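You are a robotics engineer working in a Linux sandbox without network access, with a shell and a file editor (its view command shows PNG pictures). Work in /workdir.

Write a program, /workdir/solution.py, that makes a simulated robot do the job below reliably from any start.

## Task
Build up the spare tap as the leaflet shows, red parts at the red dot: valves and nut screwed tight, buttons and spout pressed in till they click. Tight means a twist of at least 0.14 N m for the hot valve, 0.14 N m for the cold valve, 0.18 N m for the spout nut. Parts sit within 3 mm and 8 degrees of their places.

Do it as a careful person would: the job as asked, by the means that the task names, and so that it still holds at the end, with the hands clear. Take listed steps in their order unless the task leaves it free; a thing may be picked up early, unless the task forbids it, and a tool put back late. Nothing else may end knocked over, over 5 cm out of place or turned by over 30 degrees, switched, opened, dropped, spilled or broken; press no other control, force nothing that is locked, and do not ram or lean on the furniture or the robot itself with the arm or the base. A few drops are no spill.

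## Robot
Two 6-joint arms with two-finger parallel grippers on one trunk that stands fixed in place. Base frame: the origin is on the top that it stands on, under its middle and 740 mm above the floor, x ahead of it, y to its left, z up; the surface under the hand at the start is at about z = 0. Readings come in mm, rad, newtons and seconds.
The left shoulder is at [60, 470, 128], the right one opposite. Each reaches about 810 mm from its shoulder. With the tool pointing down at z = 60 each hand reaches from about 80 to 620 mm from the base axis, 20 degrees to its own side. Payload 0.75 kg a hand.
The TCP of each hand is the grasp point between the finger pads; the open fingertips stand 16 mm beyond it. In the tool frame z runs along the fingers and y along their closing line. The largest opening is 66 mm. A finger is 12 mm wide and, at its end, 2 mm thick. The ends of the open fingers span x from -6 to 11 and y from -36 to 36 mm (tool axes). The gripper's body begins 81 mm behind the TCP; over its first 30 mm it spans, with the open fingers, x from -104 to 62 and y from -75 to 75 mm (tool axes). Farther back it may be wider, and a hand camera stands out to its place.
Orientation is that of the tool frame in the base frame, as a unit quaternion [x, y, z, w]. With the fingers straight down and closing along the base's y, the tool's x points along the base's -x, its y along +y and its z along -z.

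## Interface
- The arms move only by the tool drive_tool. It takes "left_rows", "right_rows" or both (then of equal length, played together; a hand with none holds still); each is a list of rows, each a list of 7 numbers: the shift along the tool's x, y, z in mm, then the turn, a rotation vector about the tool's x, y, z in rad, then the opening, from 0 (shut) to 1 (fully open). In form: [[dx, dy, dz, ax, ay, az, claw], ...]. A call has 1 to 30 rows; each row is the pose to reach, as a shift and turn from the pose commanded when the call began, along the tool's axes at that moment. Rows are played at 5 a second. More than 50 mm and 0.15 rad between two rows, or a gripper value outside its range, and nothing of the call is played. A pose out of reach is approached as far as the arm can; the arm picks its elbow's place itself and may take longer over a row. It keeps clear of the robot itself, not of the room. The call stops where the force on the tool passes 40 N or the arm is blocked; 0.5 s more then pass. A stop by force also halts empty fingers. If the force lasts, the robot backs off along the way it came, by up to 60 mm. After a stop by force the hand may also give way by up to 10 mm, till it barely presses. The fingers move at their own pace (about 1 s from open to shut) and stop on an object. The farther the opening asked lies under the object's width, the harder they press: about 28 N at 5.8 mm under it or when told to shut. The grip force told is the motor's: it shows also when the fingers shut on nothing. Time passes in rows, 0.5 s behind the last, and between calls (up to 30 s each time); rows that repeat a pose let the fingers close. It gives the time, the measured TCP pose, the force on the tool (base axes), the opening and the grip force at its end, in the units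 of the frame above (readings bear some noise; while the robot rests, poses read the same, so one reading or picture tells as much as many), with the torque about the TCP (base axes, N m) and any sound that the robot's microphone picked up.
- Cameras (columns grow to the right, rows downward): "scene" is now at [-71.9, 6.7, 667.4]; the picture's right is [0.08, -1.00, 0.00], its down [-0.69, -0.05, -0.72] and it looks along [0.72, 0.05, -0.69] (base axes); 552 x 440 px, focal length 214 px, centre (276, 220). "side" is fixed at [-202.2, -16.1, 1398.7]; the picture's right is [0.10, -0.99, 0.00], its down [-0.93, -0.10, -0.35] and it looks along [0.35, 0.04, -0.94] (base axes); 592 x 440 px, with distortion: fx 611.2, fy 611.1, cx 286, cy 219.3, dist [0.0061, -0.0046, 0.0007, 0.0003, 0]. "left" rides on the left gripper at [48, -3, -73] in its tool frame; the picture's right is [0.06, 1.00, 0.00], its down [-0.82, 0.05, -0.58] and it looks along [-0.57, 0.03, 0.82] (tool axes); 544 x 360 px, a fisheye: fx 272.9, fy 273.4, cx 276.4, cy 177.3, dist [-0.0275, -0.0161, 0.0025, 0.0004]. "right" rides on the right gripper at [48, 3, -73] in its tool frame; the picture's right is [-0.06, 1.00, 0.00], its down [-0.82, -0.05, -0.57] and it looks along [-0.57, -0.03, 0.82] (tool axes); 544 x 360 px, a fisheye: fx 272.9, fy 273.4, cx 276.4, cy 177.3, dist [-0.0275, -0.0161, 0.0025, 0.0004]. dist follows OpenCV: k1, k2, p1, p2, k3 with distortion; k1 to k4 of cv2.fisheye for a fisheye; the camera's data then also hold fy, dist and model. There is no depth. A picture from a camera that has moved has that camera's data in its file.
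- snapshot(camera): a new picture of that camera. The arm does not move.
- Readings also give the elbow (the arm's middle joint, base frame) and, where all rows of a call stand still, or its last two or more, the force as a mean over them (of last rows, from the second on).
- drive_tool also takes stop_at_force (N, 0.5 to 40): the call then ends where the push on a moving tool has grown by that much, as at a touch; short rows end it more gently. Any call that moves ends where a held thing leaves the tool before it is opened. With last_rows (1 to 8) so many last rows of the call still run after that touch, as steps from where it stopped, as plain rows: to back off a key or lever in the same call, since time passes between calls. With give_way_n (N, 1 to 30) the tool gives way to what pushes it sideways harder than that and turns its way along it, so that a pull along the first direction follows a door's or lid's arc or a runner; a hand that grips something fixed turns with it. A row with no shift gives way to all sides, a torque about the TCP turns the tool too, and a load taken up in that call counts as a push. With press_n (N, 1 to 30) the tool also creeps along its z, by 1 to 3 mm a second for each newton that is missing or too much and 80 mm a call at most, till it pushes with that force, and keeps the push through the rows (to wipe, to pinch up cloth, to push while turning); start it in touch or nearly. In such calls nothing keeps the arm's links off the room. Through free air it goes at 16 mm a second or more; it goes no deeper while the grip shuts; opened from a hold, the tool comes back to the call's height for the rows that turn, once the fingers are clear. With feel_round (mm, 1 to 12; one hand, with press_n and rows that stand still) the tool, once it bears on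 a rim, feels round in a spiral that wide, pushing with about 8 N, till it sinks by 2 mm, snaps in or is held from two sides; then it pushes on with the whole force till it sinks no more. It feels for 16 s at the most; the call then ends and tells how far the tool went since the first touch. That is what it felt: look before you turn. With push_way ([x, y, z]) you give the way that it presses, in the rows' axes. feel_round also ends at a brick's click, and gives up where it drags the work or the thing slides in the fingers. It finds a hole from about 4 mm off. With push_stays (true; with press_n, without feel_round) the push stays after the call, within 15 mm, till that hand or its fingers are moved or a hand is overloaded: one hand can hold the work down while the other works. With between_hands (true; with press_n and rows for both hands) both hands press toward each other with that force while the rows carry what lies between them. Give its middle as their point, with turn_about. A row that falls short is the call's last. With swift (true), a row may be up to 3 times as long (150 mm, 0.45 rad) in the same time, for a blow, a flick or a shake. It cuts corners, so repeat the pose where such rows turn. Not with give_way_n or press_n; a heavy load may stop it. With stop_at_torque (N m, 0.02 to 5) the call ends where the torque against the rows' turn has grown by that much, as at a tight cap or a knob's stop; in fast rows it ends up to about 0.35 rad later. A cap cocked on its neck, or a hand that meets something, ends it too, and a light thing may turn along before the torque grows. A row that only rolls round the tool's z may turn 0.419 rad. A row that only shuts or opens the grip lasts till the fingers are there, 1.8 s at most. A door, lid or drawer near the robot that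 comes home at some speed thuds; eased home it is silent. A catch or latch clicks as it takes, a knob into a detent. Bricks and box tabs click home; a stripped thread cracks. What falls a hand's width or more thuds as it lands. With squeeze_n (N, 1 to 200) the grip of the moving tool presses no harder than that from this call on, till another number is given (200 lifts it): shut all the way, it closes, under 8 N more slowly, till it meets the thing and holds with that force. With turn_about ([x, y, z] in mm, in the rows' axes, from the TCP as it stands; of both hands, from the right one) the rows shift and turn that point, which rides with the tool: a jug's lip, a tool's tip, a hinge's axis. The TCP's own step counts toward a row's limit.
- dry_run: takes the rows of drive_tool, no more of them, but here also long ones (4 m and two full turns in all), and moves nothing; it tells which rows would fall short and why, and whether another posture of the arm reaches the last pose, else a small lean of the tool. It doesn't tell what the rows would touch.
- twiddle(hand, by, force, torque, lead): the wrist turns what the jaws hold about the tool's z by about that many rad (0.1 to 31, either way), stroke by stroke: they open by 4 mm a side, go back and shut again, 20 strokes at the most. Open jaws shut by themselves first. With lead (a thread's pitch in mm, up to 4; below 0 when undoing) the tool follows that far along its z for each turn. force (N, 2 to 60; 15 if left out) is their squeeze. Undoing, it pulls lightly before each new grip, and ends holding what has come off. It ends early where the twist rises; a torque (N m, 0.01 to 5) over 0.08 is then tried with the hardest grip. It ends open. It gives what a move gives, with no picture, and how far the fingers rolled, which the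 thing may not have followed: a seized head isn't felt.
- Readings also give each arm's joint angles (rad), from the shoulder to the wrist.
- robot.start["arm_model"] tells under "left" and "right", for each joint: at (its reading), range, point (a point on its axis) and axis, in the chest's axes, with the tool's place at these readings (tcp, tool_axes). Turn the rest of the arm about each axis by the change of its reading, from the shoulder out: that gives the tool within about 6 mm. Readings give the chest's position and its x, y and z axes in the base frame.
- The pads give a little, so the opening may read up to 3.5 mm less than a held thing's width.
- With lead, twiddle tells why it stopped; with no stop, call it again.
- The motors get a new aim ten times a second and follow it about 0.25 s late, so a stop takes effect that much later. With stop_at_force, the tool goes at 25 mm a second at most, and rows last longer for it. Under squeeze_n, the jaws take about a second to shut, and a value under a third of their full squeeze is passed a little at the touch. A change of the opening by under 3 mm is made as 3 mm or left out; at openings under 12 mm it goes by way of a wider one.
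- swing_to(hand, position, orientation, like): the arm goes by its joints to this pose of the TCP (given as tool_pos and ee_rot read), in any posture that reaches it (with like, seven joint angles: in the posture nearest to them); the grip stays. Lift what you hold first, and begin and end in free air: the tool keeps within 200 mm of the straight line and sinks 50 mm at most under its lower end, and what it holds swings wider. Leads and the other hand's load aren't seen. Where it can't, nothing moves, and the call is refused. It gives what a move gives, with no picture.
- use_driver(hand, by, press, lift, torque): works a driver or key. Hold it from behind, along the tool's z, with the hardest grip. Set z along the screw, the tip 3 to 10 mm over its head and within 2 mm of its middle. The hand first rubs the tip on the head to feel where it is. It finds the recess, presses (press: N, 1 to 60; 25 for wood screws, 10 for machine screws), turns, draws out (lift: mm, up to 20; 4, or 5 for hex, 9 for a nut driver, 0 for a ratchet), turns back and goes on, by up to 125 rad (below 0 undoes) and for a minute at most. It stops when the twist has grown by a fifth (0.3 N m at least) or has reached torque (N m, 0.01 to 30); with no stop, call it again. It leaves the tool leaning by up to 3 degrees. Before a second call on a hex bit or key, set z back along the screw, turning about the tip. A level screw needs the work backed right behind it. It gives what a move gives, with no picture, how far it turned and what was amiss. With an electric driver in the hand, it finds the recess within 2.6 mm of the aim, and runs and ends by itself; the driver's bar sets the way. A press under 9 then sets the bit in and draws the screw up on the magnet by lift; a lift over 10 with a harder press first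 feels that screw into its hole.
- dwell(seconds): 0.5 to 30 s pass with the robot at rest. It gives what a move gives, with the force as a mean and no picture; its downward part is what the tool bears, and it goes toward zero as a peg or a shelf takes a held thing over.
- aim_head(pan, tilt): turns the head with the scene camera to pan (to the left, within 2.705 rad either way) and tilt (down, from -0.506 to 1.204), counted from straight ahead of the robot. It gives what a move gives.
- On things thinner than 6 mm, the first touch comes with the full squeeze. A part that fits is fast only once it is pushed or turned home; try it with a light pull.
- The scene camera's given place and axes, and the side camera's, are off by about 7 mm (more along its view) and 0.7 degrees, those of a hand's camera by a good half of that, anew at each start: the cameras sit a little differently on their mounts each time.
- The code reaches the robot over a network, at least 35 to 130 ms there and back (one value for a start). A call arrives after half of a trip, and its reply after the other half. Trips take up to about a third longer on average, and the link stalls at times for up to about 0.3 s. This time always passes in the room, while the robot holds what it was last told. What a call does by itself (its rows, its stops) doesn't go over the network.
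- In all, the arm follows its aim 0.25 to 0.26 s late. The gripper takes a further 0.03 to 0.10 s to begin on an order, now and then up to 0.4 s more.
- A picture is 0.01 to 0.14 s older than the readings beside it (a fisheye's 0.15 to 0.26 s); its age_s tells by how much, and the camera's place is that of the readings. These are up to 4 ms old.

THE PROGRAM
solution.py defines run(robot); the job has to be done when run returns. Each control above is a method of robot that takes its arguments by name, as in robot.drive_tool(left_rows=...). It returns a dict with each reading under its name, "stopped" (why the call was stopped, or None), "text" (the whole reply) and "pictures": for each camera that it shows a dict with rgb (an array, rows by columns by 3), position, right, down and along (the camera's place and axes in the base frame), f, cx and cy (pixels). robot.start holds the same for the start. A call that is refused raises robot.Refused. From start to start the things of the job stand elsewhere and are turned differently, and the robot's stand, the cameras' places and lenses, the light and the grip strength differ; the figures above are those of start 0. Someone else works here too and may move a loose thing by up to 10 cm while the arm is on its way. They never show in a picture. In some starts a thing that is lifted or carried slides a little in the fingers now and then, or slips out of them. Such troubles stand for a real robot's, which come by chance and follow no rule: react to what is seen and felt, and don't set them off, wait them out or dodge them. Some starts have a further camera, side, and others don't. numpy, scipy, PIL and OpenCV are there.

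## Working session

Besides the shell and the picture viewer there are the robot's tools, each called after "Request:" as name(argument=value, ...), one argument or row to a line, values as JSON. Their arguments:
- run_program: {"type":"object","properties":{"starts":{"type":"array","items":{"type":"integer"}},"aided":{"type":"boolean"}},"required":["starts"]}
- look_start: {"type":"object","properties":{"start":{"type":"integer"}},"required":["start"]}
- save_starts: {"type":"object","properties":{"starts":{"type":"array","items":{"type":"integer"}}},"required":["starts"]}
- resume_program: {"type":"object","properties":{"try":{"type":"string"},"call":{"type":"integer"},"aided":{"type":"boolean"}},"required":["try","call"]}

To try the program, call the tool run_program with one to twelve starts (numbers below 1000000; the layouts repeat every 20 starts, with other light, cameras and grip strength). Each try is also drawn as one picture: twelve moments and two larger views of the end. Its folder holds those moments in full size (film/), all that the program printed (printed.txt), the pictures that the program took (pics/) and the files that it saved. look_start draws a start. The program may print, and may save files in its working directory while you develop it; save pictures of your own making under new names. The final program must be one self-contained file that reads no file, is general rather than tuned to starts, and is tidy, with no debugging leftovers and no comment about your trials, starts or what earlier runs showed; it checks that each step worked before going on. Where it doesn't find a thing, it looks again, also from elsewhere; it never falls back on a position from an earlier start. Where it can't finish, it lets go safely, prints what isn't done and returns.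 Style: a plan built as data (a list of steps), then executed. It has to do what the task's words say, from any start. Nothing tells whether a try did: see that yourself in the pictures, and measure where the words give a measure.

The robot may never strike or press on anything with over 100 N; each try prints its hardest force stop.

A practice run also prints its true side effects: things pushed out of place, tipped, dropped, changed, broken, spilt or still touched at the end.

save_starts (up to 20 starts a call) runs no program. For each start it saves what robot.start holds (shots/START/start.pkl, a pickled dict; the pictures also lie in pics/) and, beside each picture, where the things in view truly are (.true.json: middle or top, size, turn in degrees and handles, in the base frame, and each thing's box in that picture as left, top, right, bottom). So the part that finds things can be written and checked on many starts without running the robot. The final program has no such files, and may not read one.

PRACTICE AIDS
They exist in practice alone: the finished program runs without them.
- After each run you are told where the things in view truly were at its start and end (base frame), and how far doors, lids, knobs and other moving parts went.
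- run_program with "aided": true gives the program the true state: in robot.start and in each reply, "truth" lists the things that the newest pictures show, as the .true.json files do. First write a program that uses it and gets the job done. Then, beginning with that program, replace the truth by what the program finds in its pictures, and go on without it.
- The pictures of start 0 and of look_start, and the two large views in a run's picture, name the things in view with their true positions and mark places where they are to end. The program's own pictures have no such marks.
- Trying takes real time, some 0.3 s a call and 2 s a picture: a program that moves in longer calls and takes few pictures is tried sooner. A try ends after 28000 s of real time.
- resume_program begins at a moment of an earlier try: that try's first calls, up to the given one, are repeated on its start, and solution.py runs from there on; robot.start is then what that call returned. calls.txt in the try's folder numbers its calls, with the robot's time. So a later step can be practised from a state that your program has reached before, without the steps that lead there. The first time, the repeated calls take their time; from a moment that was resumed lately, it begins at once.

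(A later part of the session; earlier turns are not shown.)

```bash
cd /workdir; cat src/c_kit.py src/f_room.py src/g_finding.py
```

```text
# ---------------------------------------------------------------------------
# The shapes of the kit. A part's origin is the middle of its foot; the
# board's is the middle of its top, and the body's lies under its middle port.
# ---------------------------------------------------------------------------

RIM, FOOT = 2.0, 0.5  # a shiny foot shows no rim on the ground that it mirrors
BOARD, TABLE = (140, 339.5), -24.0  # half the board's size, and the height of the table under it
PORT_Y, DOT_Y = 75.0, 43.0
SPOUT_RADIUS, SPOUT_BEND, SPOUT_STEM = 8.0, 55.0, 125.0


def disc(middle, facing, radius):
    return Turned([(0, -0.5), (radius, -0.5), (radius, 0, RIM), (0, 0)], along(middle, facing))


def board_shape():
    """The board, with the jig that holds the body."""
    solids = [box(-BOARD[0], BOARD[0], -BOARD[1], BOARD[1], TABLE, -1.1, uprights=False),
              box(-26.3, -9.5, -106.9, 106.9, 0, 15.6)]
    for side in (1, -1):
        solids += [box(-9.5, 46, 94.6 * side, 106.9 * side, 0, 15.6),
                   box(24.5, 43.7, 22.3 * side, 49.8 * side, 0, 26.1)]
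    return solids


def body_shape():
    solids = [Turned([(0, 0), (15, 0), (14.7, 63), (14.7, 64, RIM), (10, 64), (9, 61, RIM), (9, 40), (0, 40)]),
              rod([0, -PORT_Y, 20], [0, PORT_Y, 20], 13.9)]
    for side in (1, -1):
        port = side * PORT_Y * Y
        solids += [
            Turned([(0, 0), (19.1, 0), (19.1, 58.1, RIM), (15, 57.8, RIM), (15, 56), (11, 56), (10.3, 54.9, RIM),
                    (10.3, 30), (0, 30)], pose(port)),
            Turned([(0, 15), (11, 15), (11, 32), (17, 32), (17, 46), (13, 46), (23.5, 62), (23.5, 66), (10, 66),
                    (10, 72), (0, 72)], along(port + 20 * Z, X), outline=False),
            disc(port + [-18.4, 0, 39.8], -X, 5.8), disc([0, DOT_Y * side, 33.9], Z, 4.1)]
    return solids


def valve_shape():
    corners = np.arange(6) * np.pi / 3
    return [Turned([(0, 0), (10, 0, FOOT), (10, 10.2), (14.1, 10.2), (14.1, 11.7, RIM), (10.4, 11.7), (10.3, 27),
                    (10.4, 37.6, RIM), (8.5, 39.5), (3.7, 39.5), (3.7, 63), (3, 63), (3, 69), (0, 69)]),
            prism(list(zip(13.85 * np.cos(corners), 13.85 * np.sin(corners))), 11.7, 27)]


def head_shape():
    solids = [Turned([(4, 0, FOOT), (11, 0, FOOT), (11, 16.4), (11.6, 17.4, RIM), (4.35, 18.3, RIM)], outline=False)]
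    for way in (X, Y, -X, -Y):
        solids += [rod(10 * way + 13.1 * Z, 20.8 * way + 13.1 * Z, 3.2), Ball(24.3 * way + 13.1 * Z, 4.45)]
    return solids


def spout_shape():
    """The neck bends toward -x."""
    bend = [[SPOUT_BEND * (np.cos(a) - 1), 0, SPOUT_STEM + SPOUT_BEND * np.sin(a)] for a in np.linspace(0, np.pi, 13)]
    outlet = Turned([(0, 0), (9.8, 0, RIM), (9.8, 15), (0, 15)], pose([-2 * SPOUT_BEND, 0, SPOUT_STEM - 6]))
    stem = Turned([(0, 0), (SPOUT_RADIUS, 0, RIM), (SPOUT_RADIUS, 126, RIM), (SPOUT_RADIUS, 126.1), (0, 126.1)])
    return [stem, outlet] + [rod(a, b, SPOUT_RADIUS) for a, b in zip(bend, bend[1:])]


SHAPES = {
    "board": board_shape(),
    "body": body_shape(),
    "jumper": [Turned([(0, 0), (9.05, 0), (9.05, 1, RIM), (9.3, 5.7, RIM), (3.9, 5.7), (3.9, 33.8, RIM), (3, 35.2, RIM),
                       (0, 35.2)])],
    "washer": [Turned([(10.7, 0), (14.5, 0, RIM), (14.7, 2.3, RIM), (10.7, 2.3, RIM)])],
    "valve": valve_shape(),
    "seal": [Turned([(8.5, 0.5), (11, 0), (12.5, 1.8, RIM), (11, 3.6), (9, 3.6), (8.3, 2, RIM)], outline=False)],
    "nut": [Turned([(14.5, 0, FOOT), (17.6, 0, FOOT), (17.9, 15.6, RIM), (16.3, 18.2, RIM), (10.6, 18.4, RIM),
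                    (8.7, 16, RIM), (14.5, 14)])],
    "shroud": [Turned([(16, 0, FOOT), (19.05, 0, FOOT), (19.05, 30.9, RIM), (15.9, 34.5, RIM), (4.6, 34.3, RIM)])],
    "head": head_shape(),
    "button": [Turned([(0, 7), (3.7, 7), (3.7, 0, FOOT), (8.7, 0), (8.7, 0.4, RIM), (8.95, 9.9, RIM), (7.5, 11.5, FOOT),
                       (0, 11.5)])],
    "spout": spout_shape(),
}

# The stands that some parts come on: the height of the part's foot, and the stand's radius and height.
Stand = namedtuple("Stand", "rest radius height")
STANDS = {"washer": Stand(10, 9, 13), "seal": Stand(10, 7, 14), "valve": Stand(1, 24, 11), "spout": Stand(1, 23, 32)}
SHAPES.update({f"{kind} stand": [rod(0 * Z, stand.height * Z, stand.radius, outline=False)]
               for kind, stand in STANDS.items()})

# Points spread over each shape's surface.
SKINS = {kind: np.concatenate([apply(solid.frame, solid.skin()) for solid in solids])
         for kind, solids in SHAPES.items()}

# Where red or blue shows: the radius and the height of a ring.
PAINT = {"valve": (7, 39.5), "button": (4, 11.5), "dot": (2, 33.9)}

# A finger's outline as the hand's camera sees it; y counts from the finger's tip.
FINGER_LINES = np.array([
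    [(7.8, 0.08, 15.7), (-1.7, 0.08, 15.5)], [(-3.15, 0.45, 11.15), (-22.05, 5.63, -41.7)],
    [(9.0, 1.55, 13.6), (15.85, 16.2, -20.65)], [(11.75, 5.8, -45.6), (18.25, 6.65, -52.55)],
    [(15.75, 7.6, -56.3), (5.1, 7.2, -56.5)], [(7.05, 4.2, -26.9), (8.85, 6.45, -40.15)]])
FINGER_BLOCKS = [
    [(9.4, -0.6, 16.7), (-3.1, -0.6, 16.7), (9.4, 1.5, 16.7), (-3.1, 1.5, 16.7), (21, 4, -39), (21, 26, -39),
     (-32, 7, -67), (-32, 36, -67), (19, 7, -67)],
    [(x, y, z) for x, z in ((18, -36), (26, -41), (29, -49), (26, -57), (19, -62), (19, -90), (7, -90), (7, -36))
     for y in (4, 36)]]


def finger_shape(opening):
    return [Block((np.array(corners) + Y * opening / 2) * [1, side, 1])
            for corners in FINGER_BLOCKS for side in (1, -1)]


def finger_edges(opening):
    lines = [(line + Y * opening / 2) * [1, side, 1] for line in FINGER_LINES for side in (1, -1)]
    eye = np.array([48, 0, -73])
    return np.vstack([line_samples(a, b, np.zeros(3), eye, 0.015) for a, b in lines]).reshape(-1, 3, 3)


# ---------------------------------------------------------------------------
# Room to move in
# ---------------------------------------------------------------------------

TIP = 15.8  # the fingertips' place along the tool's z
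PALM = [box(-24, 24, -77, 77, -101, -77), box(-122, 15, -27, 27, -140, -88),
        box(15, 63, -12, 12, -93, -68), box(-42, 42, -42, 42, -225, -133)]
FINGER = Block([(x, y, TIP) for x in (-3, 9.5) for y in (0, 2.5)]
               + [(x, y, z) for x in (-30, 30) for y in (4, 33) for z in (-42, -77)])
ROOMY = 15.0  # mm of gap that leave nothing to wish for
CROSSING = 85.0  # mm over the board at which fingertips and loads cross it


def hand_gaps(points, opening):
    """How far points of the tool's frame are from each block of the palm and, last, from the fingers."""
    beside = np.c_[points[:, 0], abs(points[:, 1]) - opening / 2, points[:, 2]]
    return np.array([block.gaps(points) for block in PALM] + [FINGER.gaps(beside)])


def fingertips(opening):
    return np.array([(x, side * (opening / 2 + 2), TIP) for x in (-3, 9.5) for side in (1, -1)])


class Room:
    """What a hand and its load have to keep clear of: the things, the board, and the leaflet's place behind it."""

    def __init__(self, things, arm, but=None):
        clouds = [apply(thing.place, thing.skin) for thing in things if not thing.holder and thing is not but]
        self.points, self.firsts = np.concatenate(clouds), np.cumsum([0] + [len(cloud) for cloud in clouds[:-1]])
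        self.tree = cKDTree(self.points)
        self.arm = arm
        loads = [apply(thing.place, thing.skin) for thing in things if thing.holder is arm]
        self.ends = np.concatenate([fingertips(0), *loads])

    def gaps(self, tool, opening):
        """The palm's gaps to the board, the leaflet and each thing; then the fingers' to each thing, and the load's."""
        gaps = hand_gaps(apply(inverse(tool), self.points), opening)
        x, _, z = apply(tool, np.concatenate([block.corners for block in PALM])).T
        load = self.tree.query(apply(tool, self.ends), distance_upper_bound=ROOMY)[0].min()
        return np.r_[z.min(), (160 + 0.3 * z - x).min(), np.minimum.reduceat(gaps, self.firsts, axis=1).ravel(), load]

    def crowding(self, tool, opening):
        """A cost for little room. The fingers and the load are watched, and need less of it."""
        palm, watched = np.split(self.gaps(tool, opening), [-1 - len(self.firsts)])
        return (np.maximum(np.r_[ROOMY - palm, 4 - watched], 0) ** 2).sum() if palm.min() > 1 else np.inf

    def closing_gap(self, tool, width, opening):
        """How near the fingers come to a thing as they close; below 0, how deep they run into it."""
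        points = apply(inverse(tool), self.points)
        return hand_gaps(points, np.clip(2 * abs(points[:, 1]), width, opening))[-1].min()

    def awkwardness(self, tools, opening):
        """A cost for working at these poses: little room, a leaning hand, a stretched arm or a twisted wrist."""
        postures = [self.arm.posture(tool) for tool in tools]
        if any(joints is None for joints in postures) or (abs(np.diff(postures, axis=0)) > 1.5).any():
            return np.inf
        return (max(self.crowding(tool, opening) for tool in tools) + 100 * angle_between(tools[0][:3, 2], -Z)
                + max(4 * joints[5] ** 2 + 40 * max(1.4 - joints[2], 0) ** 2 for joints in postures))

    def lowest(self, tool):
        return apply(tool, self.ends)[:, 2].min()

    def above(self, tool, height):
        """The pose straight above where the lowest point has this height, or as near to that as the arm reaches."""
        rise = max(height - self.lowest(tool), 0)
        while rise > 0 and self.arm.posture(raised(tool, rise)) is None:
            rise -= 8
        return raised(tool, max(rise, 0))

    def route(self, goal, opening, pace):
        """Joint angles that lead up, across and down to the goal, as low as there is room; None if there is none."""
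        arm, start, routes = self.arm, self.arm.tool(), []
        least = min(self.gaps(start, opening).min(), self.gaps(goal, opening).min(), ROOMY) - 2
        for height in np.arange(CROSSING, 300, 25):
            rising, top = arm.path([self.above(start, height)], pace), arm.posture(self.above(goal, height))
            sinking = None if top is None else arm.path([goal], pace, top)
            if rising and sinking:
                path = rising + arm.sweep(rising[-1], top, 1.2 * pace, 0.13) + sinking
                gap = min(self.gaps(arm.calibration.tool(arm, joints), opening).min() for joints in path)
                routes.append((gap, path))
                if gap > least:
                    break
        gap, path = max(routes, key=lambda route: route[0], default=(-np.inf, None))
        return path if gap >= min(least, 4) else None


# ---------------------------------------------------------------------------
# Finding parts anywhere on the board
# ---------------------------------------------------------------------------

YAWS = np.radians(np.arange(0, 360, 15))
TILE = 56.0
TILES = TILE * np.array([(x, y, 0) for x in np.arange(-2, 3) for y in np.arange(-5.5, 6)])
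ROUND = np.array([(x, side * y, 0) for side in (1, -1) for x, y in ((-20, 60), (65, 165), (-62, 165), (0, 260))])
FINDING_ORDER = ["spout", "shroud", "head", "nut", "valve", "seal", "washer", "button", "jumper"]  # look-alikes last
AROUND = [pose([x, y, 0]) for x in (0, -8, 8) for y in (0, -8, 8)]
SURE = 5.0  # the evidence for a find that needs no closer look

# The hand's pose from what it looks at.
OVERVIEW, CLOSE_UP = pose([-25, 0, 229], DOWN), pose([-40, 0, 60], DOWN)
SIDE_VIEW = pose([-135, 0, -33], rot(-0.44 * Y) @ DOWN)


def rough_doubt(kind):
    """The spout may lean in its stand."""
    return spread([2, 2, 0.2], [2.5, 2.5, 4], about=150 * Z) if kind == "spout" else spread([2, 2, 0.2], [0.1, 0.1, 4])


def guesses(pictures, part):
    """For each tile of the board, the places where the edges look most like the standing part; the best first."""
    spout = part.kind == "spout"
    solids, pitch, blur, spacing = (part.solids[1:], 4, 3, 0.025) if spout else (part.solids, 2, 1.5, 0.012)
    rest = STANDS[part.kind].rest if part.kind in STANDS else 0
    yaws = {"head": YAWS[:6], "spout": YAWS}.get(part.kind, [0])
    span = np.arange(-TILE / 2, TILE / 2, pitch)
    steps = np.array([(x, y, 0, 0, 0, 0) for x in span for y in span])
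    found = []
    for place in (pose(tile + rest * Z, rot(yaw * Z)) for tile in TILES for yaw in yaws):
        scores = np.zeros(len(steps))
        for picture, rows in showings(pictures, solids, place, (), spacing):
            scores += np.maximum(sweep([(picture, rows)], place[:3, 3], steps, blur), 0) ** 2 * len(rows)
        found.append((scores.max(), stepped(place, steps[scores.argmax()])))
    return [place for _, place in sorted(found, key=lambda guess: -guess[0])]


def evidence(find):
    return max(find.match, 0) ** 2 * find.samples


def scenery_of(things):
    return [(thing.solids, thing.place) for thing in things]


def weigh(pictures, part, place, things):
    """Fits the part near a place in each picture by itself, and tells how well they show it."""
    finds = [locate([picture], part.solids, place, rough_doubt(part.kind), scenery_of(things)) for picture in pictures]
    places, matches, samples, _ = zip(*finds)
    step = np.average([step_to(place, fitted) for fitted in places], 0, [evidence(find) + 1e-9 for find in finds])
    match = np.dot(matches, samples) / (sum(samples) + 8)
    return Find(stepped(place, step), match, sum(samples), rough_doubt(part.kind) / 3)


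def redness(pictures, kind, place, things):
    """How much redder than blue the paint at a place is."""
    radius, height = PAINT[kind]
    ring = apply(place, np.c_[radius * np.cos(YAWS), radius * np.sin(YAWS), np.full(len(YAWS), height)])
    tones = [picture.sample(picture.pixels(ring)[None])[0][in_sight(picture, ring + Z, scenery_of(things))]
             for picture in pictures]
    return np.median(np.concatenate([np.zeros((1, 3)), *tones]) @ [0, 0.5, 1 / 0.7])


def colour_at(pictures, kind, place, things):
    if kind in PAINT:
        return "red" if redness(pictures, kind, place, things) > 0.4 else "blue"


def taken(place, things):
    """Whether one of the things stands at this place already."""
    skins = np.concatenate([apply(thing.place, thing.skin) for thing in things])
    skins = skins[(skins[:, 2] > 1) & (skins[:, 2] < 70)]
    return np.linalg.norm(skins[:, :2] - place[:2, 3], axis=1).min() < 8


def candidates(pictures, part, things):
    """Finds at different free spots where the part may be standing; the best first."""
    finds = []
    for place in guesses(pictures, part):
        if len(finds) < 12 and not taken(place, things) and all(abs(step_to(place, f.place)).max() > 4 for f in finds):
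            finds.append(weigh(pictures, part, place, things))
    finds.sort(key=evidence, reverse=True)
    return [find for rank, find in enumerate(finds)
            if all(np.linalg.norm(apply(find.place - better.place, part.middle)) > 18 for better in finds[:rank])]


# ---------------------------------------------------------------------------
# Finding a part that has got away, however it lies: by what is new in the pictures
# ---------------------------------------------------------------------------

CELL, CORNER, CELLS = 4.0, np.array([-260, -440, -23]), np.array([120, 220, 46])  # a grid of the space round the board


def discount(picture, things):
    """Makes little of what is new in a picture where these things account for it."""
    eye, rays = picture.eye[:3, 3], picture.rays(np.indices(picture.rgb.shape[1::-1]).T)
    covered = np.zeros(picture.change.shape, np.uint8)
    for thing in things:
        covered |= hidden_by(thing.solids, thing.place, eye, eye + 900 * rays.reshape(-1, 3)).reshape(covered.shape)
    picture.change[cv2.dilate(covered, np.ones((5, 5))) > 0] *= 0.4


def novelty(pictures, points, scenery):
    """For each point, the sum of how new it looks in the pictures that show it, and their number."""
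    seen = np.array([in_sight(picture, points, scenery) for picture in pictures])
    change = np.array([picture.change[picture.nearest(picture.pixels(points))] for picture in pictures])
    return (seen * change).sum(0), seen.sum(0)


def unlikeness(part, a, b):
    """How far apart two places of a part are, in mm, where a turn about its axis counts only if it shows."""
    size = np.ptp(part.skin, axis=0)
    marks = [0 * Z, size[2] * Z] + [-size[0] * X] * (part.kind == "spout")
    turn = wrap(heading((inverse(a) @ b)[:3, 0]), np.pi / 2) * (part.kind == "head")
    return max(np.linalg.norm(apply(a, marks) - apply(b, marks), axis=1).max(),
               size[1] / 2 * max(abs(turn), np.linalg.norm(np.cross(a[:3, 2], b[:3, 2]))))


def distinct(part, places, apart, most):
    chosen = []
    for place in places:
        if len(chosen) < most and all(unlikeness(part, place, other) > apart for other in chosen):
            chosen.append(place)
    return chosen


def new_lumps(pictures, scenery, size):
    """Lumps of space, up to a size, that look new from all sides. Each is a grid of how new its cells look."""
    points = CORNER + CELL * np.indices(CELLS).reshape(3, -1).T
    hints = sum(picture.change[picture.nearest(picture.pixels(points))] for picture in pictures) > 0.5
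    total, count = novelty(pictures, points[hints], scenery)
    space = np.zeros(CELLS)
    space.flat[hints] = total / (count + 1)
    for _ in range(4):
        peak = points[gaussian_filter(space ** 4, 0.7).argmax()]
        distance = np.linalg.norm(points - peak, axis=1).reshape(CELLS)
        yield space * (distance < size)
        space[distance < 0.8 * size] = 0


def filling_places(part, lump, chance):
    """Places at which the part lies most within a lump; the best first."""
    skin, weights = chance.permutation(part.skin)[:80] - part.middle, lump.ravel() ** 4 + 1e-12
    turns = Rotation.from_quat(chance.standard_normal((6000, 4)) * chance.choice([[1, 1, 1, 1], [0, 0, 1, 1]], 6000))
    cells = np.transpose(np.unravel_index(chance.choice(lump.size, 6000, p=weights / weights.sum()), CELLS))
    middles, scores = CORNER + CELL * cells - turns.apply(chance.choice(skin, 6000)), np.zeros(6000)
    for reach in np.linspace(1, 0.2, 12):
        new_turns = Rotation.from_rotvec(chance.normal(0, 0.2 * reach, middles.shape)) * turns
        new_middles = middles + chance.normal(0, 4 * reach, middles.shape)
        cells = (skin @ new_turns.inv().as_matrix() + new_middles[:, None] - CORNER) / CELL
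        new_scores = map_coordinates(lump, cells.T, order=1).mean(0)
        better = new_scores > scores
        turns[better], middles[better], scores[better] = new_turns[better], new_middles[better], new_scores[better]
        kept = np.argsort(-scores)[:int(0.85 * len(scores))]
        turns, middles, scores = turns[kept], middles[kept], scores[kept]
    return [pose(middle, axes) @ pose(-part.middle) for middle, axes in zip(middles, turns.as_matrix())]


def ground(points):
    return np.where((abs(points[..., :2]) < BOARD).all(-1), 0, TABLE)


def laid_down(part, place):
    """The place where the part comes to rest on the board or the table, if it turns but little."""
    faces = ConvexHull(part.skin - part.middle).equations
    normals, middle = faces[:, :3] @ place[:3, :3].T, apply(place, part.middle)
    normal = normals[np.argmax(faces[:, 3] - 200 * np.maximum(normals[:, 2], -0.92))]
    place = nudge(np.r_[0, 0, 0, rotvec(turn_onto(normal, -Z))], middle) @ place
    return raised(place, ground(middle) - apply(place, part.skin)[:, 2].min())


def flipped(part, place):
    return place @ pose(part.skin[:, 2].max() * Z, rot(np.pi * X))


def fits_near(pictures, part, places, scenery):
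    """Fits the part near each place, both freely and at rest on the ground, which counts for more; the best first."""
    def fit(place, shift, turn):
        find = locate(pictures, part.solids, place, spread(shift, turn, place[:3, :3] @ part.middle), scenery)
        skin = apply(find.place, part.skin)
        return find if (skin[:, 2] > ground(skin) - 8).mean() > 0.9 else find._replace(match=0.0)

    rough = sorted((fit(place, 2.5, 8) for place in places), key=evidence, reverse=True)
    places = distinct(part, [find.place for find in rough], 4, 8)
    places = places[:3] + [flipped(part, place) for place in places[:3]] + places[3:]
    free = [fit(place, 1, 4) for place in places]
    places = [laid_down(part, place) for place in places if apply(place, part.skin)[:, 2].min() < 12]
    laid = [fit(place, [2.5, 2.5, 0.2], [0.2, 0.2, 6]) for place in distinct(part, places, 4, 8)]
    return sorted(free + [find._replace(samples=1.4 * find.samples) for find in laid], key=evidence, reverse=True)


def leads(pictures, part, seat, things, chance):
    """Lists of places at which the part may be: each in a new lump, at its seat or at its home, the best list first;
    at last also where it may have been standing all along."""
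    scenery, found = scenery_of(things), []
    lumps = new_lumps(pictures, scenery, np.linalg.norm(np.ptp(part.skin, axis=0)) + 10)
    homes, seats = ([place @ pose(axes=rot(yaw * Z)) for yaw in YAWS] for place in (part.home, seat))
    for rank, places in enumerate([homes, seats, *(filling_places(part, lump, chance) for lump in lumps)]):
        places = distinct(part, places, 8, 24)
        finds = fits_near(pictures, part, places, scenery)
        total, count = novelty(pictures, apply(finds[0].place, part.skin), scenery)
        new = total.sum() / (count.sum() + 1) if rank else 0.8
        if new > 0.25:
            found.append((evidence(finds[0]) * new ** 2, [find.place for find in finds] + places))
    yield from (places for _, places in sorted(found, key=lambda lead: -lead[0]))
    yield from ([step @ find.place for step in AROUND] for find in candidates(pictures, part, things)[:2])
```

```bash
cd /workdir; cat src/d_arm.py; cat dev/ts.sh dev/t.sh; cat dev/y4.py
```

```text
# ---------------------------------------------------------------------------
# The arms
# ---------------------------------------------------------------------------

DOWN = np.diag([-1.0, 1.0, -1.0])
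FULL_OPENING = 66.0
JOINTS = [0, 1, 3, 4, 5, 6]  # the third of the seven readings belongs to no joint
LEAST_ELBOW, LEAST_WRIST = 0.45, 0.2  # rad; a straighter arm is hard to steer
SAG = 1e-6 * np.array([0, 39, 28, 45, 64, 0])  # rad that a joint sags for each mm of the tool's lever
FRICTION_LAG = 0.0027  # rad that a sliding joint without a load trails its aim
STIFFNESS = np.array([100, 250, 220, 40, 40, 8.5])  # N m / rad


class Setback(Exception):
    """A step didn't go as it should."""


class Lost(Setback):
    """A part isn't where it was thought to be."""


class Linkage:
    """An arm's kinematics in the base frame."""

    def __init__(self, model, chest):
        self.rest = np.array(model["at"])[JOINTS]
        self.limits = np.array(model["range"])[JOINTS]
        self.axes = unit(np.array(model["axis"])[JOINTS])
        self.points = np.array(model["point"])[JOINTS] + chest
        tool_axes = Rotation.from_matrix(np.array(model["tool_axes"]).T).as_matrix()
        self.tool = pose(np.array(model["tcp"]) + chest, tool_axes)
        self.waist_way, self.roll_way = np.sign(self.axes[0] @ Z), np.sign(self.axes[5] @ tool_axes[:, 2])

    def forward(self, joints):
        """The tool's pose, and its step for each joint's turn."""
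        link, axes, points = np.eye(4), [], []
        for axis, point, angle in zip(self.axes, self.points, joints - self.rest):
            axes.append(link[:3, :3] @ axis)
            points.append(apply(link, point))
            link = link @ nudge(np.r_[0, 0, 0, axis * angle], point)
        tool = link @ self.tool
        return tool, np.hstack([np.cross(axes, tool[:3, 3] - np.array(points)), axes]).T

    def solve(self, goal, joints):
        """The joint angles near the given ones that put the tool at a pose; None if there are none."""
        for _ in range(30):
            tool, rates = self.forward(joints)
            miss = step_to(tool, goal)
            if abs(miss[:3]).max() < 0.01 and abs(miss[3:]).max() < 1e-4:
                return joints
            change = np.linalg.lstsq(rates, miss, rcond=None)[0]
            joints = joints + change / max(1, abs(change).max() / 0.3)
        return None

    def allows(self, joints, margin=0.05):
        low, high = self.limits.T
        return joints is not None and ((joints > low + margin) & (joints < high - margin)).all()


class Calibration:
    """A Kalman filter for where the hands truly are in the board's frame.

    Its state is a correction to the base's pose and, for each arm, the offsets of its joints,
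    the sag of three of them, and a remainder that holds only near the present posture.
    """

    REMAINDER = spread([1.0, 1.0, 0.6], 0.12)

    def __init__(self, base, doubt):
        self.base, self.arms = base, []
        self.state = np.zeros(36)
        self.doubt = np.zeros((36, 36))
        self.doubt[:6, :6] = doubt
        for first in (6, 21):
            self.doubt[first:first + 9, first:first + 9] = np.diag(np.radians([1.3] * 6 + [0.4] * 3) ** 2)
            self.doubt[first + 9:first + 15, first + 9:first + 15] = self.REMAINDER

    def stand(self, state=None):
        """The base's pose in the board's frame."""
        return nudge((self.state if state is None else state)[:6], np.zeros(3)) @ self.base

    def bend(self, arm, joints, state):
        own = state[arm.slots]
        load = arm.linkage.forward(joints)[1][2] / 400
        return own[:6] + np.r_[0, own[6] * load[1], own[7] * load[2], 0, own[8] * load[4], 0]

    def tool(self, arm, joints, state=None):
        state = self.state if state is None else state
        bent = arm.linkage.forward(joints + self.bend(arm, joints, state))[0]
        return self.stand(state) @ stepped(bent, state[arm.slots][9:])

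    def joints_for(self, arm, goal, joints):
        goal = stepped(inverse(self.stand()) @ goal, -self.state[arm.slots][9:])
        bent = arm.linkage.solve(goal, joints + self.bend(arm, joints, self.state))
        return None if bent is None else bent - self.bend(arm, bent, self.state)

    def camera_rates(self, arm):
        """The camera's step for a change in each part of the state."""
        eye = self.tool(arm, arm.joints) @ arm.mount
        rates = np.zeros((6, len(self.state)))
        for slot in [*range(6), *arm.slots]:
            state = self.state + 1e-4 * (np.arange(len(self.state)) == slot)
            rates[:, slot] = step_to(eye, self.tool(arm, arm.joints, state) @ arm.mount) / 1e-4
        return rates

    def travel(self, arm, distance):
        keep, slots = np.exp(-distance / 200), arm.slots[9:]
        self.state[slots] *= keep
        self.doubt[slots] *= keep
        self.doubt[:, slots] *= keep
        self.doubt[np.ix_(slots, slots)] += (1 - keep ** 2) * self.REMAINDER + spread(0.1, 0.04)

    def learn(self, rates, step, remaining):
        """Takes in a picture, which moved the camera by step and left it with the covariance remaining."""
        before = rates @ self.doubt @ rates.T
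        gain = self.doubt @ rates.T @ np.linalg.inv(before)
        self.state = self.state + gain @ step
        self.doubt = self.doubt - gain @ (before - remaining) @ gain.T


class Arm:
    """An arm's readings and moves. Its poses are the true ones, in the board's frame."""

    def __init__(self, robot, side, calibration):
        self.robot, self.side, self.calibration = robot, side, calibration
        self.leftward, first = (1, 6) if side == "left" else (-1, 21)
        self.slots = first + np.arange(15)
        calibration.arms.append(self)
        self.linkage = Linkage(robot.start["arm_model"][side], np.array(robot.start["chest position"]))
        self.joints = None
        self.read(robot.start)
        self.aim = self.joints
        self.droop = np.zeros(6)
        self.adrift = True
        self.clicked = False
        self.opening = self.width
        self.mount = self.find_mount(Picture(robot.start["pictures"][side]))

    def find_mount(self, picture):
        """The camera's pose on the hand, from where it sees the open fingers."""
        told = picture.eye = inverse(self.linkage.forward(self.joints)[0]) @ picture.eye
        doubt, rows = spread(4.5, 0.3), finger_edges(self.width)
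        tips = rows[rows[:, 0, 2] > -25]
        picture.eye = stepped(told, -search([(picture, tips)], told[:3, 3], spread(4.5, 0.01)))
        plain = 0.5 * picture.smooth @ COLOUR_AXES.T / np.float32(np.percentile(picture.smooth, 70))
        for widths in ((4, 2.5), (2.5, 1.5), (1, 0.8)):
            edges = Edges([(picture, rows[picture.inside(picture.pixels(rows[:, 0]))])], 10, plain)
            rates = -edges.rates(picture.eye[:3, 3])
            step, _ = settle(edges, rates, np.linalg.inv(doubt), step_to(picture.eye, told), widths)
            picture.eye = stepped(picture.eye, step)
        return picture.eye

    def read(self, reply):
        told = pose(reply[f"{self.side}_tool_pos"], Rotation.from_quat(reply[f"{self.side}_ee_rot"]).as_matrix())
        rough = np.array(reply[f"{self.side}_joint angles"])[JOINTS]
        joints = self.linkage.solve(told, rough)
        joints = rough if joints is None else joints
        if self.joints is not None:
            self.calibration.travel(self, abs(joints - self.joints) @ [400, 300, 300, 150, 150, 60])
        self.joints = joints
        self.width = reply[f"{self.side}_grip_width"]
        self.force = np.array(reply[f"{self.side}_ft_force"])
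        self.torque = np.array(reply[f"{self.side}_ft_torque"])
        return reply

    def tool(self):
        return self.calibration.tool(self, self.joints)

    def shoulder(self):
        return apply(self.calibration.stand(), self.linkage.points[1])

    def posture(self, goal):
        """The joint angles for a pose, with the wrist bent as at the start; None if it is out of easy reach."""
        joints, shoulder = self.linkage.rest.copy(), self.shoulder()
        ahead = self.calibration.tool(self, joints)[:3, 3] - shoulder
        joints[0] += self.linkage.waist_way * wrap(heading(goal[:3, 3] - shoulder) - heading(ahead))
        across = (inverse(self.calibration.tool(self, joints)) @ goal)[:3, 1]
        joints[5] += self.linkage.roll_way * (heading(across) - np.pi / 2)
        joints = self.calibration.joints_for(self, goal, joints)
        if joints is not None:
            joints[5] = wrap(joints[5])
        easy = self.linkage.allows(joints) and joints[2] > LEAST_ELBOW and abs(joints[4]) > LEAST_WRIST
        return joints if easy else None

    def reaches(self, spot):
        return self.posture(pose(spot + 80 * Z, DOWN)) is not None

    def path(self, goals, pace=35, joints=None):
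        """Joint angles along straight lines through the goals, pace mm apart; None if the arm can't follow."""
        joints = self.joints if joints is None else joints
        start, found = self.calibration.tool(self, joints), []
        for goal in goals:
            step = step_to(start, goal)
            count = int(np.ceil(max(np.linalg.norm(step[:3]) / pace, np.linalg.norm(step[3:]) / 0.12, 1)))
            for share in np.arange(1, count + 1) / count:
                joints = self.calibration.joints_for(self, stepped(start, share * step), joints)
                if not self.linkage.allows(joints, 0.01):
                    return None
                found.append(joints)
            start = goal
        return found

    def sweep(self, start, end, shift=45, turn=0.14):
        """Joint angles that run evenly from one posture to another, in steps that fit into rows."""
        rates = self.linkage.forward((start + end) / 2)[1] @ (end - start)
        count = int(np.ceil(max(np.linalg.norm(rates[:3]) / shift, np.linalg.norm(rates[3:]) / turn, 1)))
        return list(np.linspace(start, end, count + 1)[1:])

    def send(self, rows, aim, **options):
        rows = [[*map(float, row), min(self.opening / FULL_OPENING, 1.0)] for row in rows]
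        reply = self.read(self.robot.drive_tool(**{f"{self.side}_rows": rows}, **options))
        self.aim = aim
        for arm in self.calibration.arms if reply["stopped"] else ():
            arm.aim, arm.adrift = arm.joints, True
        self.clicked |= any(sound in str(reply.get("heard")) for sound in ("click", "snap"))
        return reply

    def play(self, aims, **options):
        """Sends the joints' aims as rows."""
        aims = [aim for start, end in zip([self.aim, *aims], aims) for aim in self.sweep(start, end)]
        for first in range(0, len(aims), 30):
            back = inverse(self.linkage.forward(self.aim)[0])
            moves = [back @ self.linkage.forward(aim)[0] for aim in aims[first:first + 30]]
            rows = [np.r_[move[:3, 3], rotvec(move)] for move in moves]
            stopped = self.send(rows, aims[first:first + 30][-1], **options)["stopped"]
            if stopped:
                raise Setback(f"the {self.side} arm stopped: {stopped}")

    def anchor(self):
        """At the start and after a stop the robot's aim isn't known exactly; a swing on the spot sets it anew."""
        self.adrift, self.droop = False, np.zeros(6)
        self.aim = self.aim_for(self.joints)
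        tool = self.linkage.forward(self.aim)[0]
        self.read(self.robot.swing_to(
            hand=self.side, position=tool[:3, 3].tolist(), like=np.insert(self.aim, 2, 0).tolist(),
            orientation=Rotation.from_matrix(tool[:3, :3]).as_quat().tolist()))

    def aim_for(self, joints, way=0):
        """The aim that drags the joints to these angles against their friction, each in its way; 0 lets it rest."""
        sag = SAG * self.linkage.forward(joints)[1][2]
        return joints + self.droop + sag + way * (FRICTION_LAG + abs(sag) / 2)

    def follow(self, path, ease=(0.3, 0.1, 0, 0)):
        """Follows joint angles in free air, and learns from what is missing at the end."""
        if self.adrift:
            self.anchor()
        aims, reached = [], self.joints
        for joints in path:
            change = (joints - reached) * (abs(joints - reached) > 0.0007)
            reached = reached + change
            aims.append(self.aim_for(reached, np.sign(change)))
        self.play(aims[:-1] + [aims[-1] - share * change for share in ease])
        if np.linalg.norm(self.miss(self.calibration.tool(self, reached), Z)[:3]) > 30:
            self.adrift = True
            raise Setback(f"something holds the {self.side} hand back")
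        if np.linalg.norm(self.force) < 7:
            self.droop = 0.9 * self.droop + 0.25 * (change != 0) * np.clip(reached - self.joints, -0.01, 0.01)

    def move(self, *goals, pace=35):
        path = self.path(goals, pace)
        if path is None:
            raise Setback(f"the {self.side} arm can't reach that far")
        self.follow(path)

    def miss(self, goal, point):
        """The step that a point of the tool's frame still has to make for the tool to be at the goal."""
        return step_to(self.tool() @ pose(point), goal @ pose(point))

    def rates(self, point):
        """The step that a point of the tool's frame makes for each joint's turn."""
        tool, rates = self.linkage.forward(self.joints)
        rates[:3] += np.cross(rates[3:].T, tool[:3, :3] @ point).T
        return turning(self.calibration.stand()) @ rates

    def peck(self, step, point, rise=14):
        """Lifts the tool and sets it down again with its aim moved by a step. The joints trail alike each time."""
        ways = np.linalg.inv(self.rates(point))
        base = self.aim + ways @ step
        self.play([base + ways[:, 2] * rise * share for share in (0.6, 1, 1, 0.65, 0.35, 0.15, 0, 0)])

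    def bear(self, force, point, start):
        """Moves the aim toward where a point of the tool's frame presses down with just this force,
        and in all other ways back toward a pose."""
        rates = self.rates(point)
        back = np.linalg.solve(rates, self.miss(start, point) * [1, 1, 0, 1, 1, 1])
        self.play([self.aim - 0.6 * (force - self.force[2]) / 1000 * rates[2] / STIFFNESS + 0.35 * back] * 2)

    def roll(self, angle, sink=0.0, rate=0.4, **options):
        """Turns the tool about its z axis and sinks along it. Tells whether something stopped it."""
        count = int(np.ceil(abs(angle) / rate + 1e-6))
        rows = [np.array([0, 0, sink, 0, 0, angle]) * min(row / count, 1) for row in range(1, count + 2)]
        aim = self.linkage.forward(self.aim)[0] @ pose(sink * Z, rot(angle * Z))
        aim = self.linkage.solve(aim, self.aim + self.linkage.roll_way * angle * np.eye(6)[5])
        return self.send(rows, aim, **options)["stopped"]

    def nod(self, miss, point):
        """Makes up a miss by way of a tilt about the point, since joints that stick don't follow a small step."""
        rates = self.rates(point)
        tilt = np.r_[0, 0, 0, 0.04 * (rates[3:, 3] + rates[3:, 4])]
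        tilted, goal = (self.joints + np.linalg.solve(rates, step) for step in (miss - tilt, miss))
        self.follow([tilted, goal], ease=(1, 0.6, 0.3, 0.1, 0, 0))

    def trim(self, goal, point, within, leeway):
        """Brings a point of the tool's frame near to its goal, sideways and in height, asking less with each try."""
        for slack in np.linspace(1, 2, 12):
            miss = self.miss(goal, point)
            if max(np.hypot(*miss[:2]) / within, abs(miss[2]) / leeway) < slack and np.linalg.norm(miss[3:]) < 0.025:
                return
            self.nod(miss, point)
        raise Setback(f"something is in the {self.side} hand's way")

    def jaws(self, opening, **options):
        """Takes the strain off the joints, so that a jolt doesn't move them, and then works the fingers."""
        self.play([self.aim_for(self.joints)])
        self.opening = float(np.clip(opening, 0, FULL_OPENING))
        self.send(np.zeros((3, 6)), self.aim, **options)

    def release(self, opening):
        """Takes the strain off the joints and opens the fingers."""
        self.opening = min(opening, FULL_OPENING)
        self.play([self.aim_for(self.joints)] * 3)

    def rolled(self):
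        """The wrist's turn about the tool's z from the middle of its range."""
        return self.linkage.roll_way * self.joints[5]

    def twist(self):
        """The torque with which the wrist turns on, in N m."""
        return -self.torque @ self.linkage.forward(self.joints)[0][:3, 2]
#!/bin/bash
# short trace without the look_round lines: ts.sh RUN START PATTERN [N]
W=${W:-175} /workdir/dev/t.sh $1 $2 | sed -n "/$3/,\$p" | awk '/travel.*( 229\]| 259\]| 289\])/{skip=1;next} skip&&/^ L/{skip=0;next} /^checkpoint/{next} {skip=0;print}' | head -${4:-50}
#!/bin/bash
# t.sh RUN START [from-pattern [to-pattern]]: the trace, compactly
d=/workdir/runs/$(printf %03d $1)_start$2
sed -n "/${3:-.}/,/${4:-NOTHING}/p" $d/trace.txt | sed 's/  */ /g; s/\[ /[/g; s/ \]/]/g; s/\. / /g; s/\.\]/]/g; s/ cpu[0-9.]*//; s/ corr\[[^]]*\]//; /^ L[0-9]/s/ F\[[^]]*\]//; s/\.0 \([0-9]*\)$/ \1/' | cut -c1-${W:-200}
def experiment(robot):
    for t in robot.start.get('truth', []):
        if t['name'] == 'mixer body': ORIGIN[0] = np.array([t['centre'][0] - 37, t['centre'][1], 24.])
    f = Fitter(Rec(robot)); spare = [Thing(step.kind, colour=step.colour) for step in PLAN]
    hot = f.survey(spare); RNG.append(np.random.default_rng(int(robot.start['pictures']['left']['rgb'].sum())))
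    for n in range(15):
        DROP[0] = RNG[0].random() < CHANCE.get(PLAN[n].kind, 0.6); c0 = f.bench.robot.calls; QUIET.clear()
        try: steps(f, spare, hot, n, n + 1); ok = 'ok'
        except Exception as e:
            ok = 'FAILED ' + (str(e) if isinstance(e, Setback) else repr(e)[:60]); say(traceback.format_exc())
            try: _withdraw(f, True)
            except Setback: pass
        if len(QUIET) > 1 or ok != 'ok': _print(n, PLAN[n].kind, f.bench.robot.calls - c0, len(QUIET) - 1, ok, end='; ')
    _withdraw(f, False)
_travel = Fitter.travel; DROP = [0]; RNG = []; QUIET = []; CHANCE = {'valve': 1, 'spout': 0.5, 'nut': 0.8}
_withdraw = Fitter.withdraw; Fitter.withdraw = lambda *a: None
def print(*a): say('PRINT', *a); QUIET.append(a); a[0] == 'wall' and _print(*a)
def travel(self, goal):
    part = self.load()
    if part and DROP[0]:
        DROP[0] = 0; path = self.room().route(goal, self.arm.width, 18); share = RNG[0].uniform(0.1, 0.75); arm = self.arm
        arm.follow(path[:1 + int(share * len(path))]); arm.jaws(arm.width + 7); arm.jaws(60); arm.jaws(0)
        raise Setback(f'dropped on purpose at {share:.2f} {part.where()[:3, 3]}')
    return _travel(self, goal)
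Fitter.travel = travel
traced(Fitter, 'draw_out', lambda s, r, p, c: f'{c.cost:.0f} by {(c.grip.spare - 5) / 2:.0f} way{(p.place @ c.grip.tool)[:2, 1]}')
```

```bash
cd /workdir; W=170 dev/ts.sh 72 148 "STEP 6" 70
```

```text
STEP 6 seal onto the middle port
 choose_hand 1 right lean0 spare20 own0
 choose_hand inf left
 travel r c456 to[-89.1 37.3 52.6] yaw75 miss[-1.7 -0.7 -0.9] elbow1.46
 L149 r c457 m0.27 | seal m0.30/76 at[-90.2 35 9.8] tilt[-0 -0.1] yaw-0 true[-90 35 10.2] -90 0
 L150 r c459 m0.28 | seal m0.28/95 at[-90.2 35.1 9.8] tilt[-0.1 -0.1] yaw-0 true[-90 35 10.2] -90 0
 trim None c459 miss[-0.2 -0.3 -0.5]
 jaws 0 -> 23.8 grip 5.0
 L151 r c462 m0.27 | seal m0.24/79 at[-90.2 35.2 9.9] tilt[-0.2 -0.2] yaw-0 true[-90 35 10.2] -90 0
 L152 r c464 m0.26 | seal m0.29/92 at[-90.6 34.1 38.4] tilt[-0.4 -0.6] yaw0 hand[3 -0.1 13.2] true[-90 34 38.2] -90 0
 jaws 30.8 -> 30.8 grip 0.1
 jaws 60 -> 59.8 grip 0.0
 jaws 0 -> 0.0 grip 0.1
PRINT seal onto the middle port: dropped on purpose at 0.73 [-6.8 6.1 88.5]
 jaws 0.0 -> 0.0 grip 0.0
 travel r c486 to[-108.8 -268 215] yaw41 miss[-1.1 -1.3 -2.4] elbow2.03
 travel l c494 to[-86.2 3.5 63.6] yaw17 miss[1.9 1.4 -6.3] elbow0.69
 L161 l c495 m0.26 | seal m0.00/0 at[-48 15.3 -0] tilt[-0 -0] yaw62 true[-48 15 0.2] -121 0
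 travel l c496 to[-86.2 27.1 63.6] yaw-17 miss[0.1 0.4 3.3] elbow0.93
 L162 l c497 m0.23 | seal m0.00/0 at[-48 15.3 -0] tilt[-0 -0] yaw62 true[-48 15 0.2] -121 0
 travel l c498 to[-72.9 46.7 63.6] yaw-52 miss[0 -0.5 0.4] elbow1.04
 L163 l c499 m0.23 | seal m0.00/0 at[-48 15.3 -0] tilt[-0 -0] yaw62 true[-48 15 0.2] -121 0
 inspect True seal at[-48.3 15.4 1.8] tilt0 m0.33/280 true(array([-48., 15., 2]), -121.0, 0)
 choose_hand 42 right lean0 spare20 own38
 choose_hand inf left
 travel l c500 to[-114.5 412.1 214.5] yaw-40 miss[-1.5 1 -1.5] elbow2.03
 travel r c501 to[-45.9 15.5 45.3] yaw2 miss[0.3 -0.7 -1.6] elbow1.49
 L164 r c502 m0.31 | seal m0.35/83 at[-48.4 15.2 0] tilt[-0.1 0] yaw62 true[-48 15 0.2] -121 0
 L165 r c504 m0.32 | seal m0.30/106 at[-48.5 15.2 0.1] tilt[-0.1 -0] yaw62 true[-48 15 0.2] -121 0
 trim None c504 miss[0.4 -0.5 -0.2]
 jaws 0 -> 11.7 grip 5.7
PRINT seal onto the middle port: the fingers closed to 12 mm, not on the seal
 jaws 0.0 -> 11.7 grip 5.5
 travel r c521 to[-108.8 -268 215] yaw41 miss[-0.8 -3.1 -1.5] elbow2.03
 travel l c528 to[-87 4.7 63.6] yaw17 miss[1.3 0.4 0.1] elbow0.73
 L174 l c529 m0.26 | seal m0.00/0 at[-48.8 16.5 -0] tilt[-0 -0] yaw-71 true[-49 16 0.2] -132 0
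 travel l c530 to[-87 28.3 63.6] yaw-17 miss[-0 -0.1 3.6] elbow0.95
 L175 l c531 m0.23 | seal m0.00/0 at[-48.8 16.5 -0] tilt[-0 -0] yaw-71 true[-49 16 0.2] -132 0
 travel l c532 to[-73.7 47.8 63.6] yaw-52 miss[-0.5 0.1 -1.3] elbow1.05
 L176 l c533 m0.23 | seal m0.00/0 at[-48.8 16.5 -0] tilt[-0 -0] yaw-71 true[-49 16 0.2] -132 0
 inspect True seal at[-49.1 16.5 1.8] tilt0 m0.33/280 true(array([-49., 16., 2]), -132.0, 0)
 choose_hand 51 right lean0 spare20 own37
 choose_hand inf left
 travel l c534 to[-114.6 412.1 214.4] yaw-40 miss[-1.9 2.4 -2.7] elbow2.02
 travel r c535 to[-51.4 16.9 45.3] yaw169 miss[-0.4 -0.5 -1.2] elbow1.50
 L177 r c536 m0.30 | seal m0.34/83 at[-49 16.1 0] tilt[-0 -0] yaw-71 true[-49 16 0.2] -132 0
 L178 r c538 m0.29 | seal m0.34/105 at[-49 16.2 0.1] tilt[0.1 -0] yaw-71 true[-49 16 0.2] -132 0
 trim None c539 miss[-0.7 -0.4 -0.9]
 jaws 0 -> 12.3 grip 3.8
PRINT seal onto the middle port: the fingers closed to 12 mm, not on the seal
 jaws 0.0 -> 12.3 grip 3.8
 travel r c556 to[-108.7 -268 215] yaw41 miss[-0.5 -2.8 -2.1] elbow2.03
 travel l c563 to[-86.9 4.3 63.6] yaw17 miss[2.1 0.4 -5.1] elbow0.73
 L187 l c564 m0.26 | seal m0.00/0 at[-48.7 16.1 -0] tilt[-0 -0] yaw-32 true[-49 16 0.2] -133 0
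 travel l c565 to[-86.9 28 63.6] yaw-17 miss[0.1 -0.1 1.1] elbow0.94
 L188 l c566 m0.23 | seal m0.00/0 at[-48.7 16.1 -0] tilt[-0 -0] yaw-32 true[-49 16 0.2] -133 0
 travel l c567 to[-73.5 47.5 63.6] yaw-52 miss[0.1 0.6 -0.9] elbow1.05
 L189 l c568 m0.23 | seal m0.00/0 at[-48.7 16.1 -0] tilt[-0 -0] yaw-32 true[-49 16 0.2] -133 0
 inspect True seal at[-48.9 16.2 1.8] tilt0 m0.32/277 true(array([-49., 16., 2]), -133.0, 0)
 choose_hand 59 right lean0 spare20 own38
 choose_hand inf left
 travel l c569 to[-114.7 412.1 214.4] yaw-40 miss[-2.6 1.8 -2.2] elbow2.02
 travel r c570 to[-51.3 15.6 45.3] yaw-167 miss[-1.5 -0.4 -1.6] elbow1.50
 L190 r c571 m0.29 | seal m0.33/83 at[-48.7 16.1 0.1] tilt[0 0] yaw-32 true[-49 16 0.2] -133 0
 L191 r c573 m0.27 | seal m0.30/105 at[-48.8 16.2 0.1] tilt[0.1 0] yaw-32 true[-49 16 0.2] -133 0
 trim None c574 miss[0.1 0.6 -0.2]
 jaws 0 -> 12.1 grip 5.0
PRINT seal onto the middle port: the fingers closed to 12 mm, not on the seal
 jaws 0.0 -> 12.1 grip 4.8
 travel r c592 to[-108.7 -267.9 215] yaw41 miss[-1.2 -1.6 -1.6] elbow2.03
```

```bash
cd /workdir; W=150 dev/ts.sh 72 140 "STEP 4" 2000 | grep -v "^ L\|travel" | head -70
```

```text
STEP 4 hot valve screwed tight
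 choose_hand 0 left lean0 spare20 own0
 choose_hand inf left
 trim None c375 miss[0.5 -0.1 -0.7]
 jaws 0 -> 19.7 grip 33.0
 jaws 26.7 -> 26.7 grip 0.0
 jaws 60 -> 59.7 grip 0.0
 jaws 0 -> 0.0 grip 24.6
PRINT hot valve screwed tight: dropped on purpose at 0.14 [-15.1 175.3 55.2]
 jaws 0.0 -> 0.0 grip 24.6
 inspect True valve at[-18 227.8 12.7] tilt105 m0.24/344 true(array([-18., 228., 13]), 88.0, 107)
 choose_hand inf left
 choose_hand 444 left lean70 spare20 own367
 choose_hand inf left
 trim None c420 miss[-0.4 0.7 -0.9]
 jaws 0 -> 26.7 grip 32.8
PRINT hot valve screwed tight: the fingers closed to 27 mm, not on the valve
 jaws 0.0 -> 26.7 grip 32.9
 inspect True valve at[-18 228 12.7] tilt105 m0.24/343 true(array([-18., 228., 13]), 88.0, 107)
 choose_hand inf left
 choose_hand 447 left lean70 spare20 own367
 choose_hand inf left
 trim None c455 miss[-0.7 0.8 -0.7]
 jaws 0 -> 19.7 grip 33.1
 free_spot [-77.5 151.4 15] tilt91
 inspect True valve at[-93.6 182.2 11] tilt97 m0.25/473 true(array([-94., 182., 11]), 120.0, 99)
 choose_hand inf left
 choose_hand 414 left lean70 spare20 own367
 choose_hand inf left
 trim None c494 miss[0.3 0.5 0]
 jaws 0 -> 19.7 grip 32.5
 free_spot [-77.6 151.4 14.9] tilt91
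 inspect True valve at[-94.1 181.6 11] tilt97 m0.25/472 true(array([-94., 181., 11]), 105.0, 99)
 choose_hand inf left
 choose_hand 414 left lean70 spare20 own367
 choose_hand inf left
 trim None c533 miss[-0.3 0.5 -0.1]
 jaws 0 -> 19.7 grip 33.3
 free_spot [-77.7 151.3 14.8] tilt91
 inspect True valve at[-96.8 181.7 10.9] tilt98 m0.25/473 true(array([-97., 181., 11]), 133.0, 99)
 choose_hand inf left
 choose_hand 415 left lean70 spare20 own367
 choose_hand inf left
 trim None c572 miss[-0.9 -0.4 0]
 jaws 0 -> 19.7 grip 33.1
 free_spot [-77.9 151.2 14.9] tilt91
 inspect True valve at[-95.3 182 10.9] tilt97 m0.26/470 true(array([-95., 182., 11]), 104.0, 99)
 choose_hand inf left
 choose_hand 414 left lean70 spare20 own367
 choose_hand inf left
 trim None c611 miss[0.2 0.7 -0.3]
 jaws 0 -> 19.7 grip 33.3
 free_spot [-77.3 151.5 14.8] tilt91
 inspect True valve at[-96.3 181.9 10.8] tilt98 m0.25/476 true(array([-96., 182., 11]), 134.0, 99)
 choose_hand inf left
 choose_hand 415 left lean70 spare20 own367
 choose_hand inf left
 trim None c650 miss[0.6 0.4 0.2]
 jaws 0 -> 19.7 grip 33.4
 free_spot [-77.6 151.3 14.8] tilt90
 inspect True valve at[-95.1 181.1 10.7] tilt99 m0.25/470 true(array([-95., 181., 11]), 135.0, 99)
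 choose_hand inf left
 choose_hand 416 left lean70 spare20 own367
 choose_hand inf left
 trim None c689 miss[0.6 0.1 1.1]
 jaws 0 -> 19.7 grip 33.2
 free_spot [-77.4 151.5 14.6] tilt90
 inspect True valve at[-94.6 182.9 10.9] tilt98 m0.25/472 true(array([-95., 183., 11]), 106.0, 99)
 choose_hand inf left
 choose_hand 415 left lean70 spare20 own367
```

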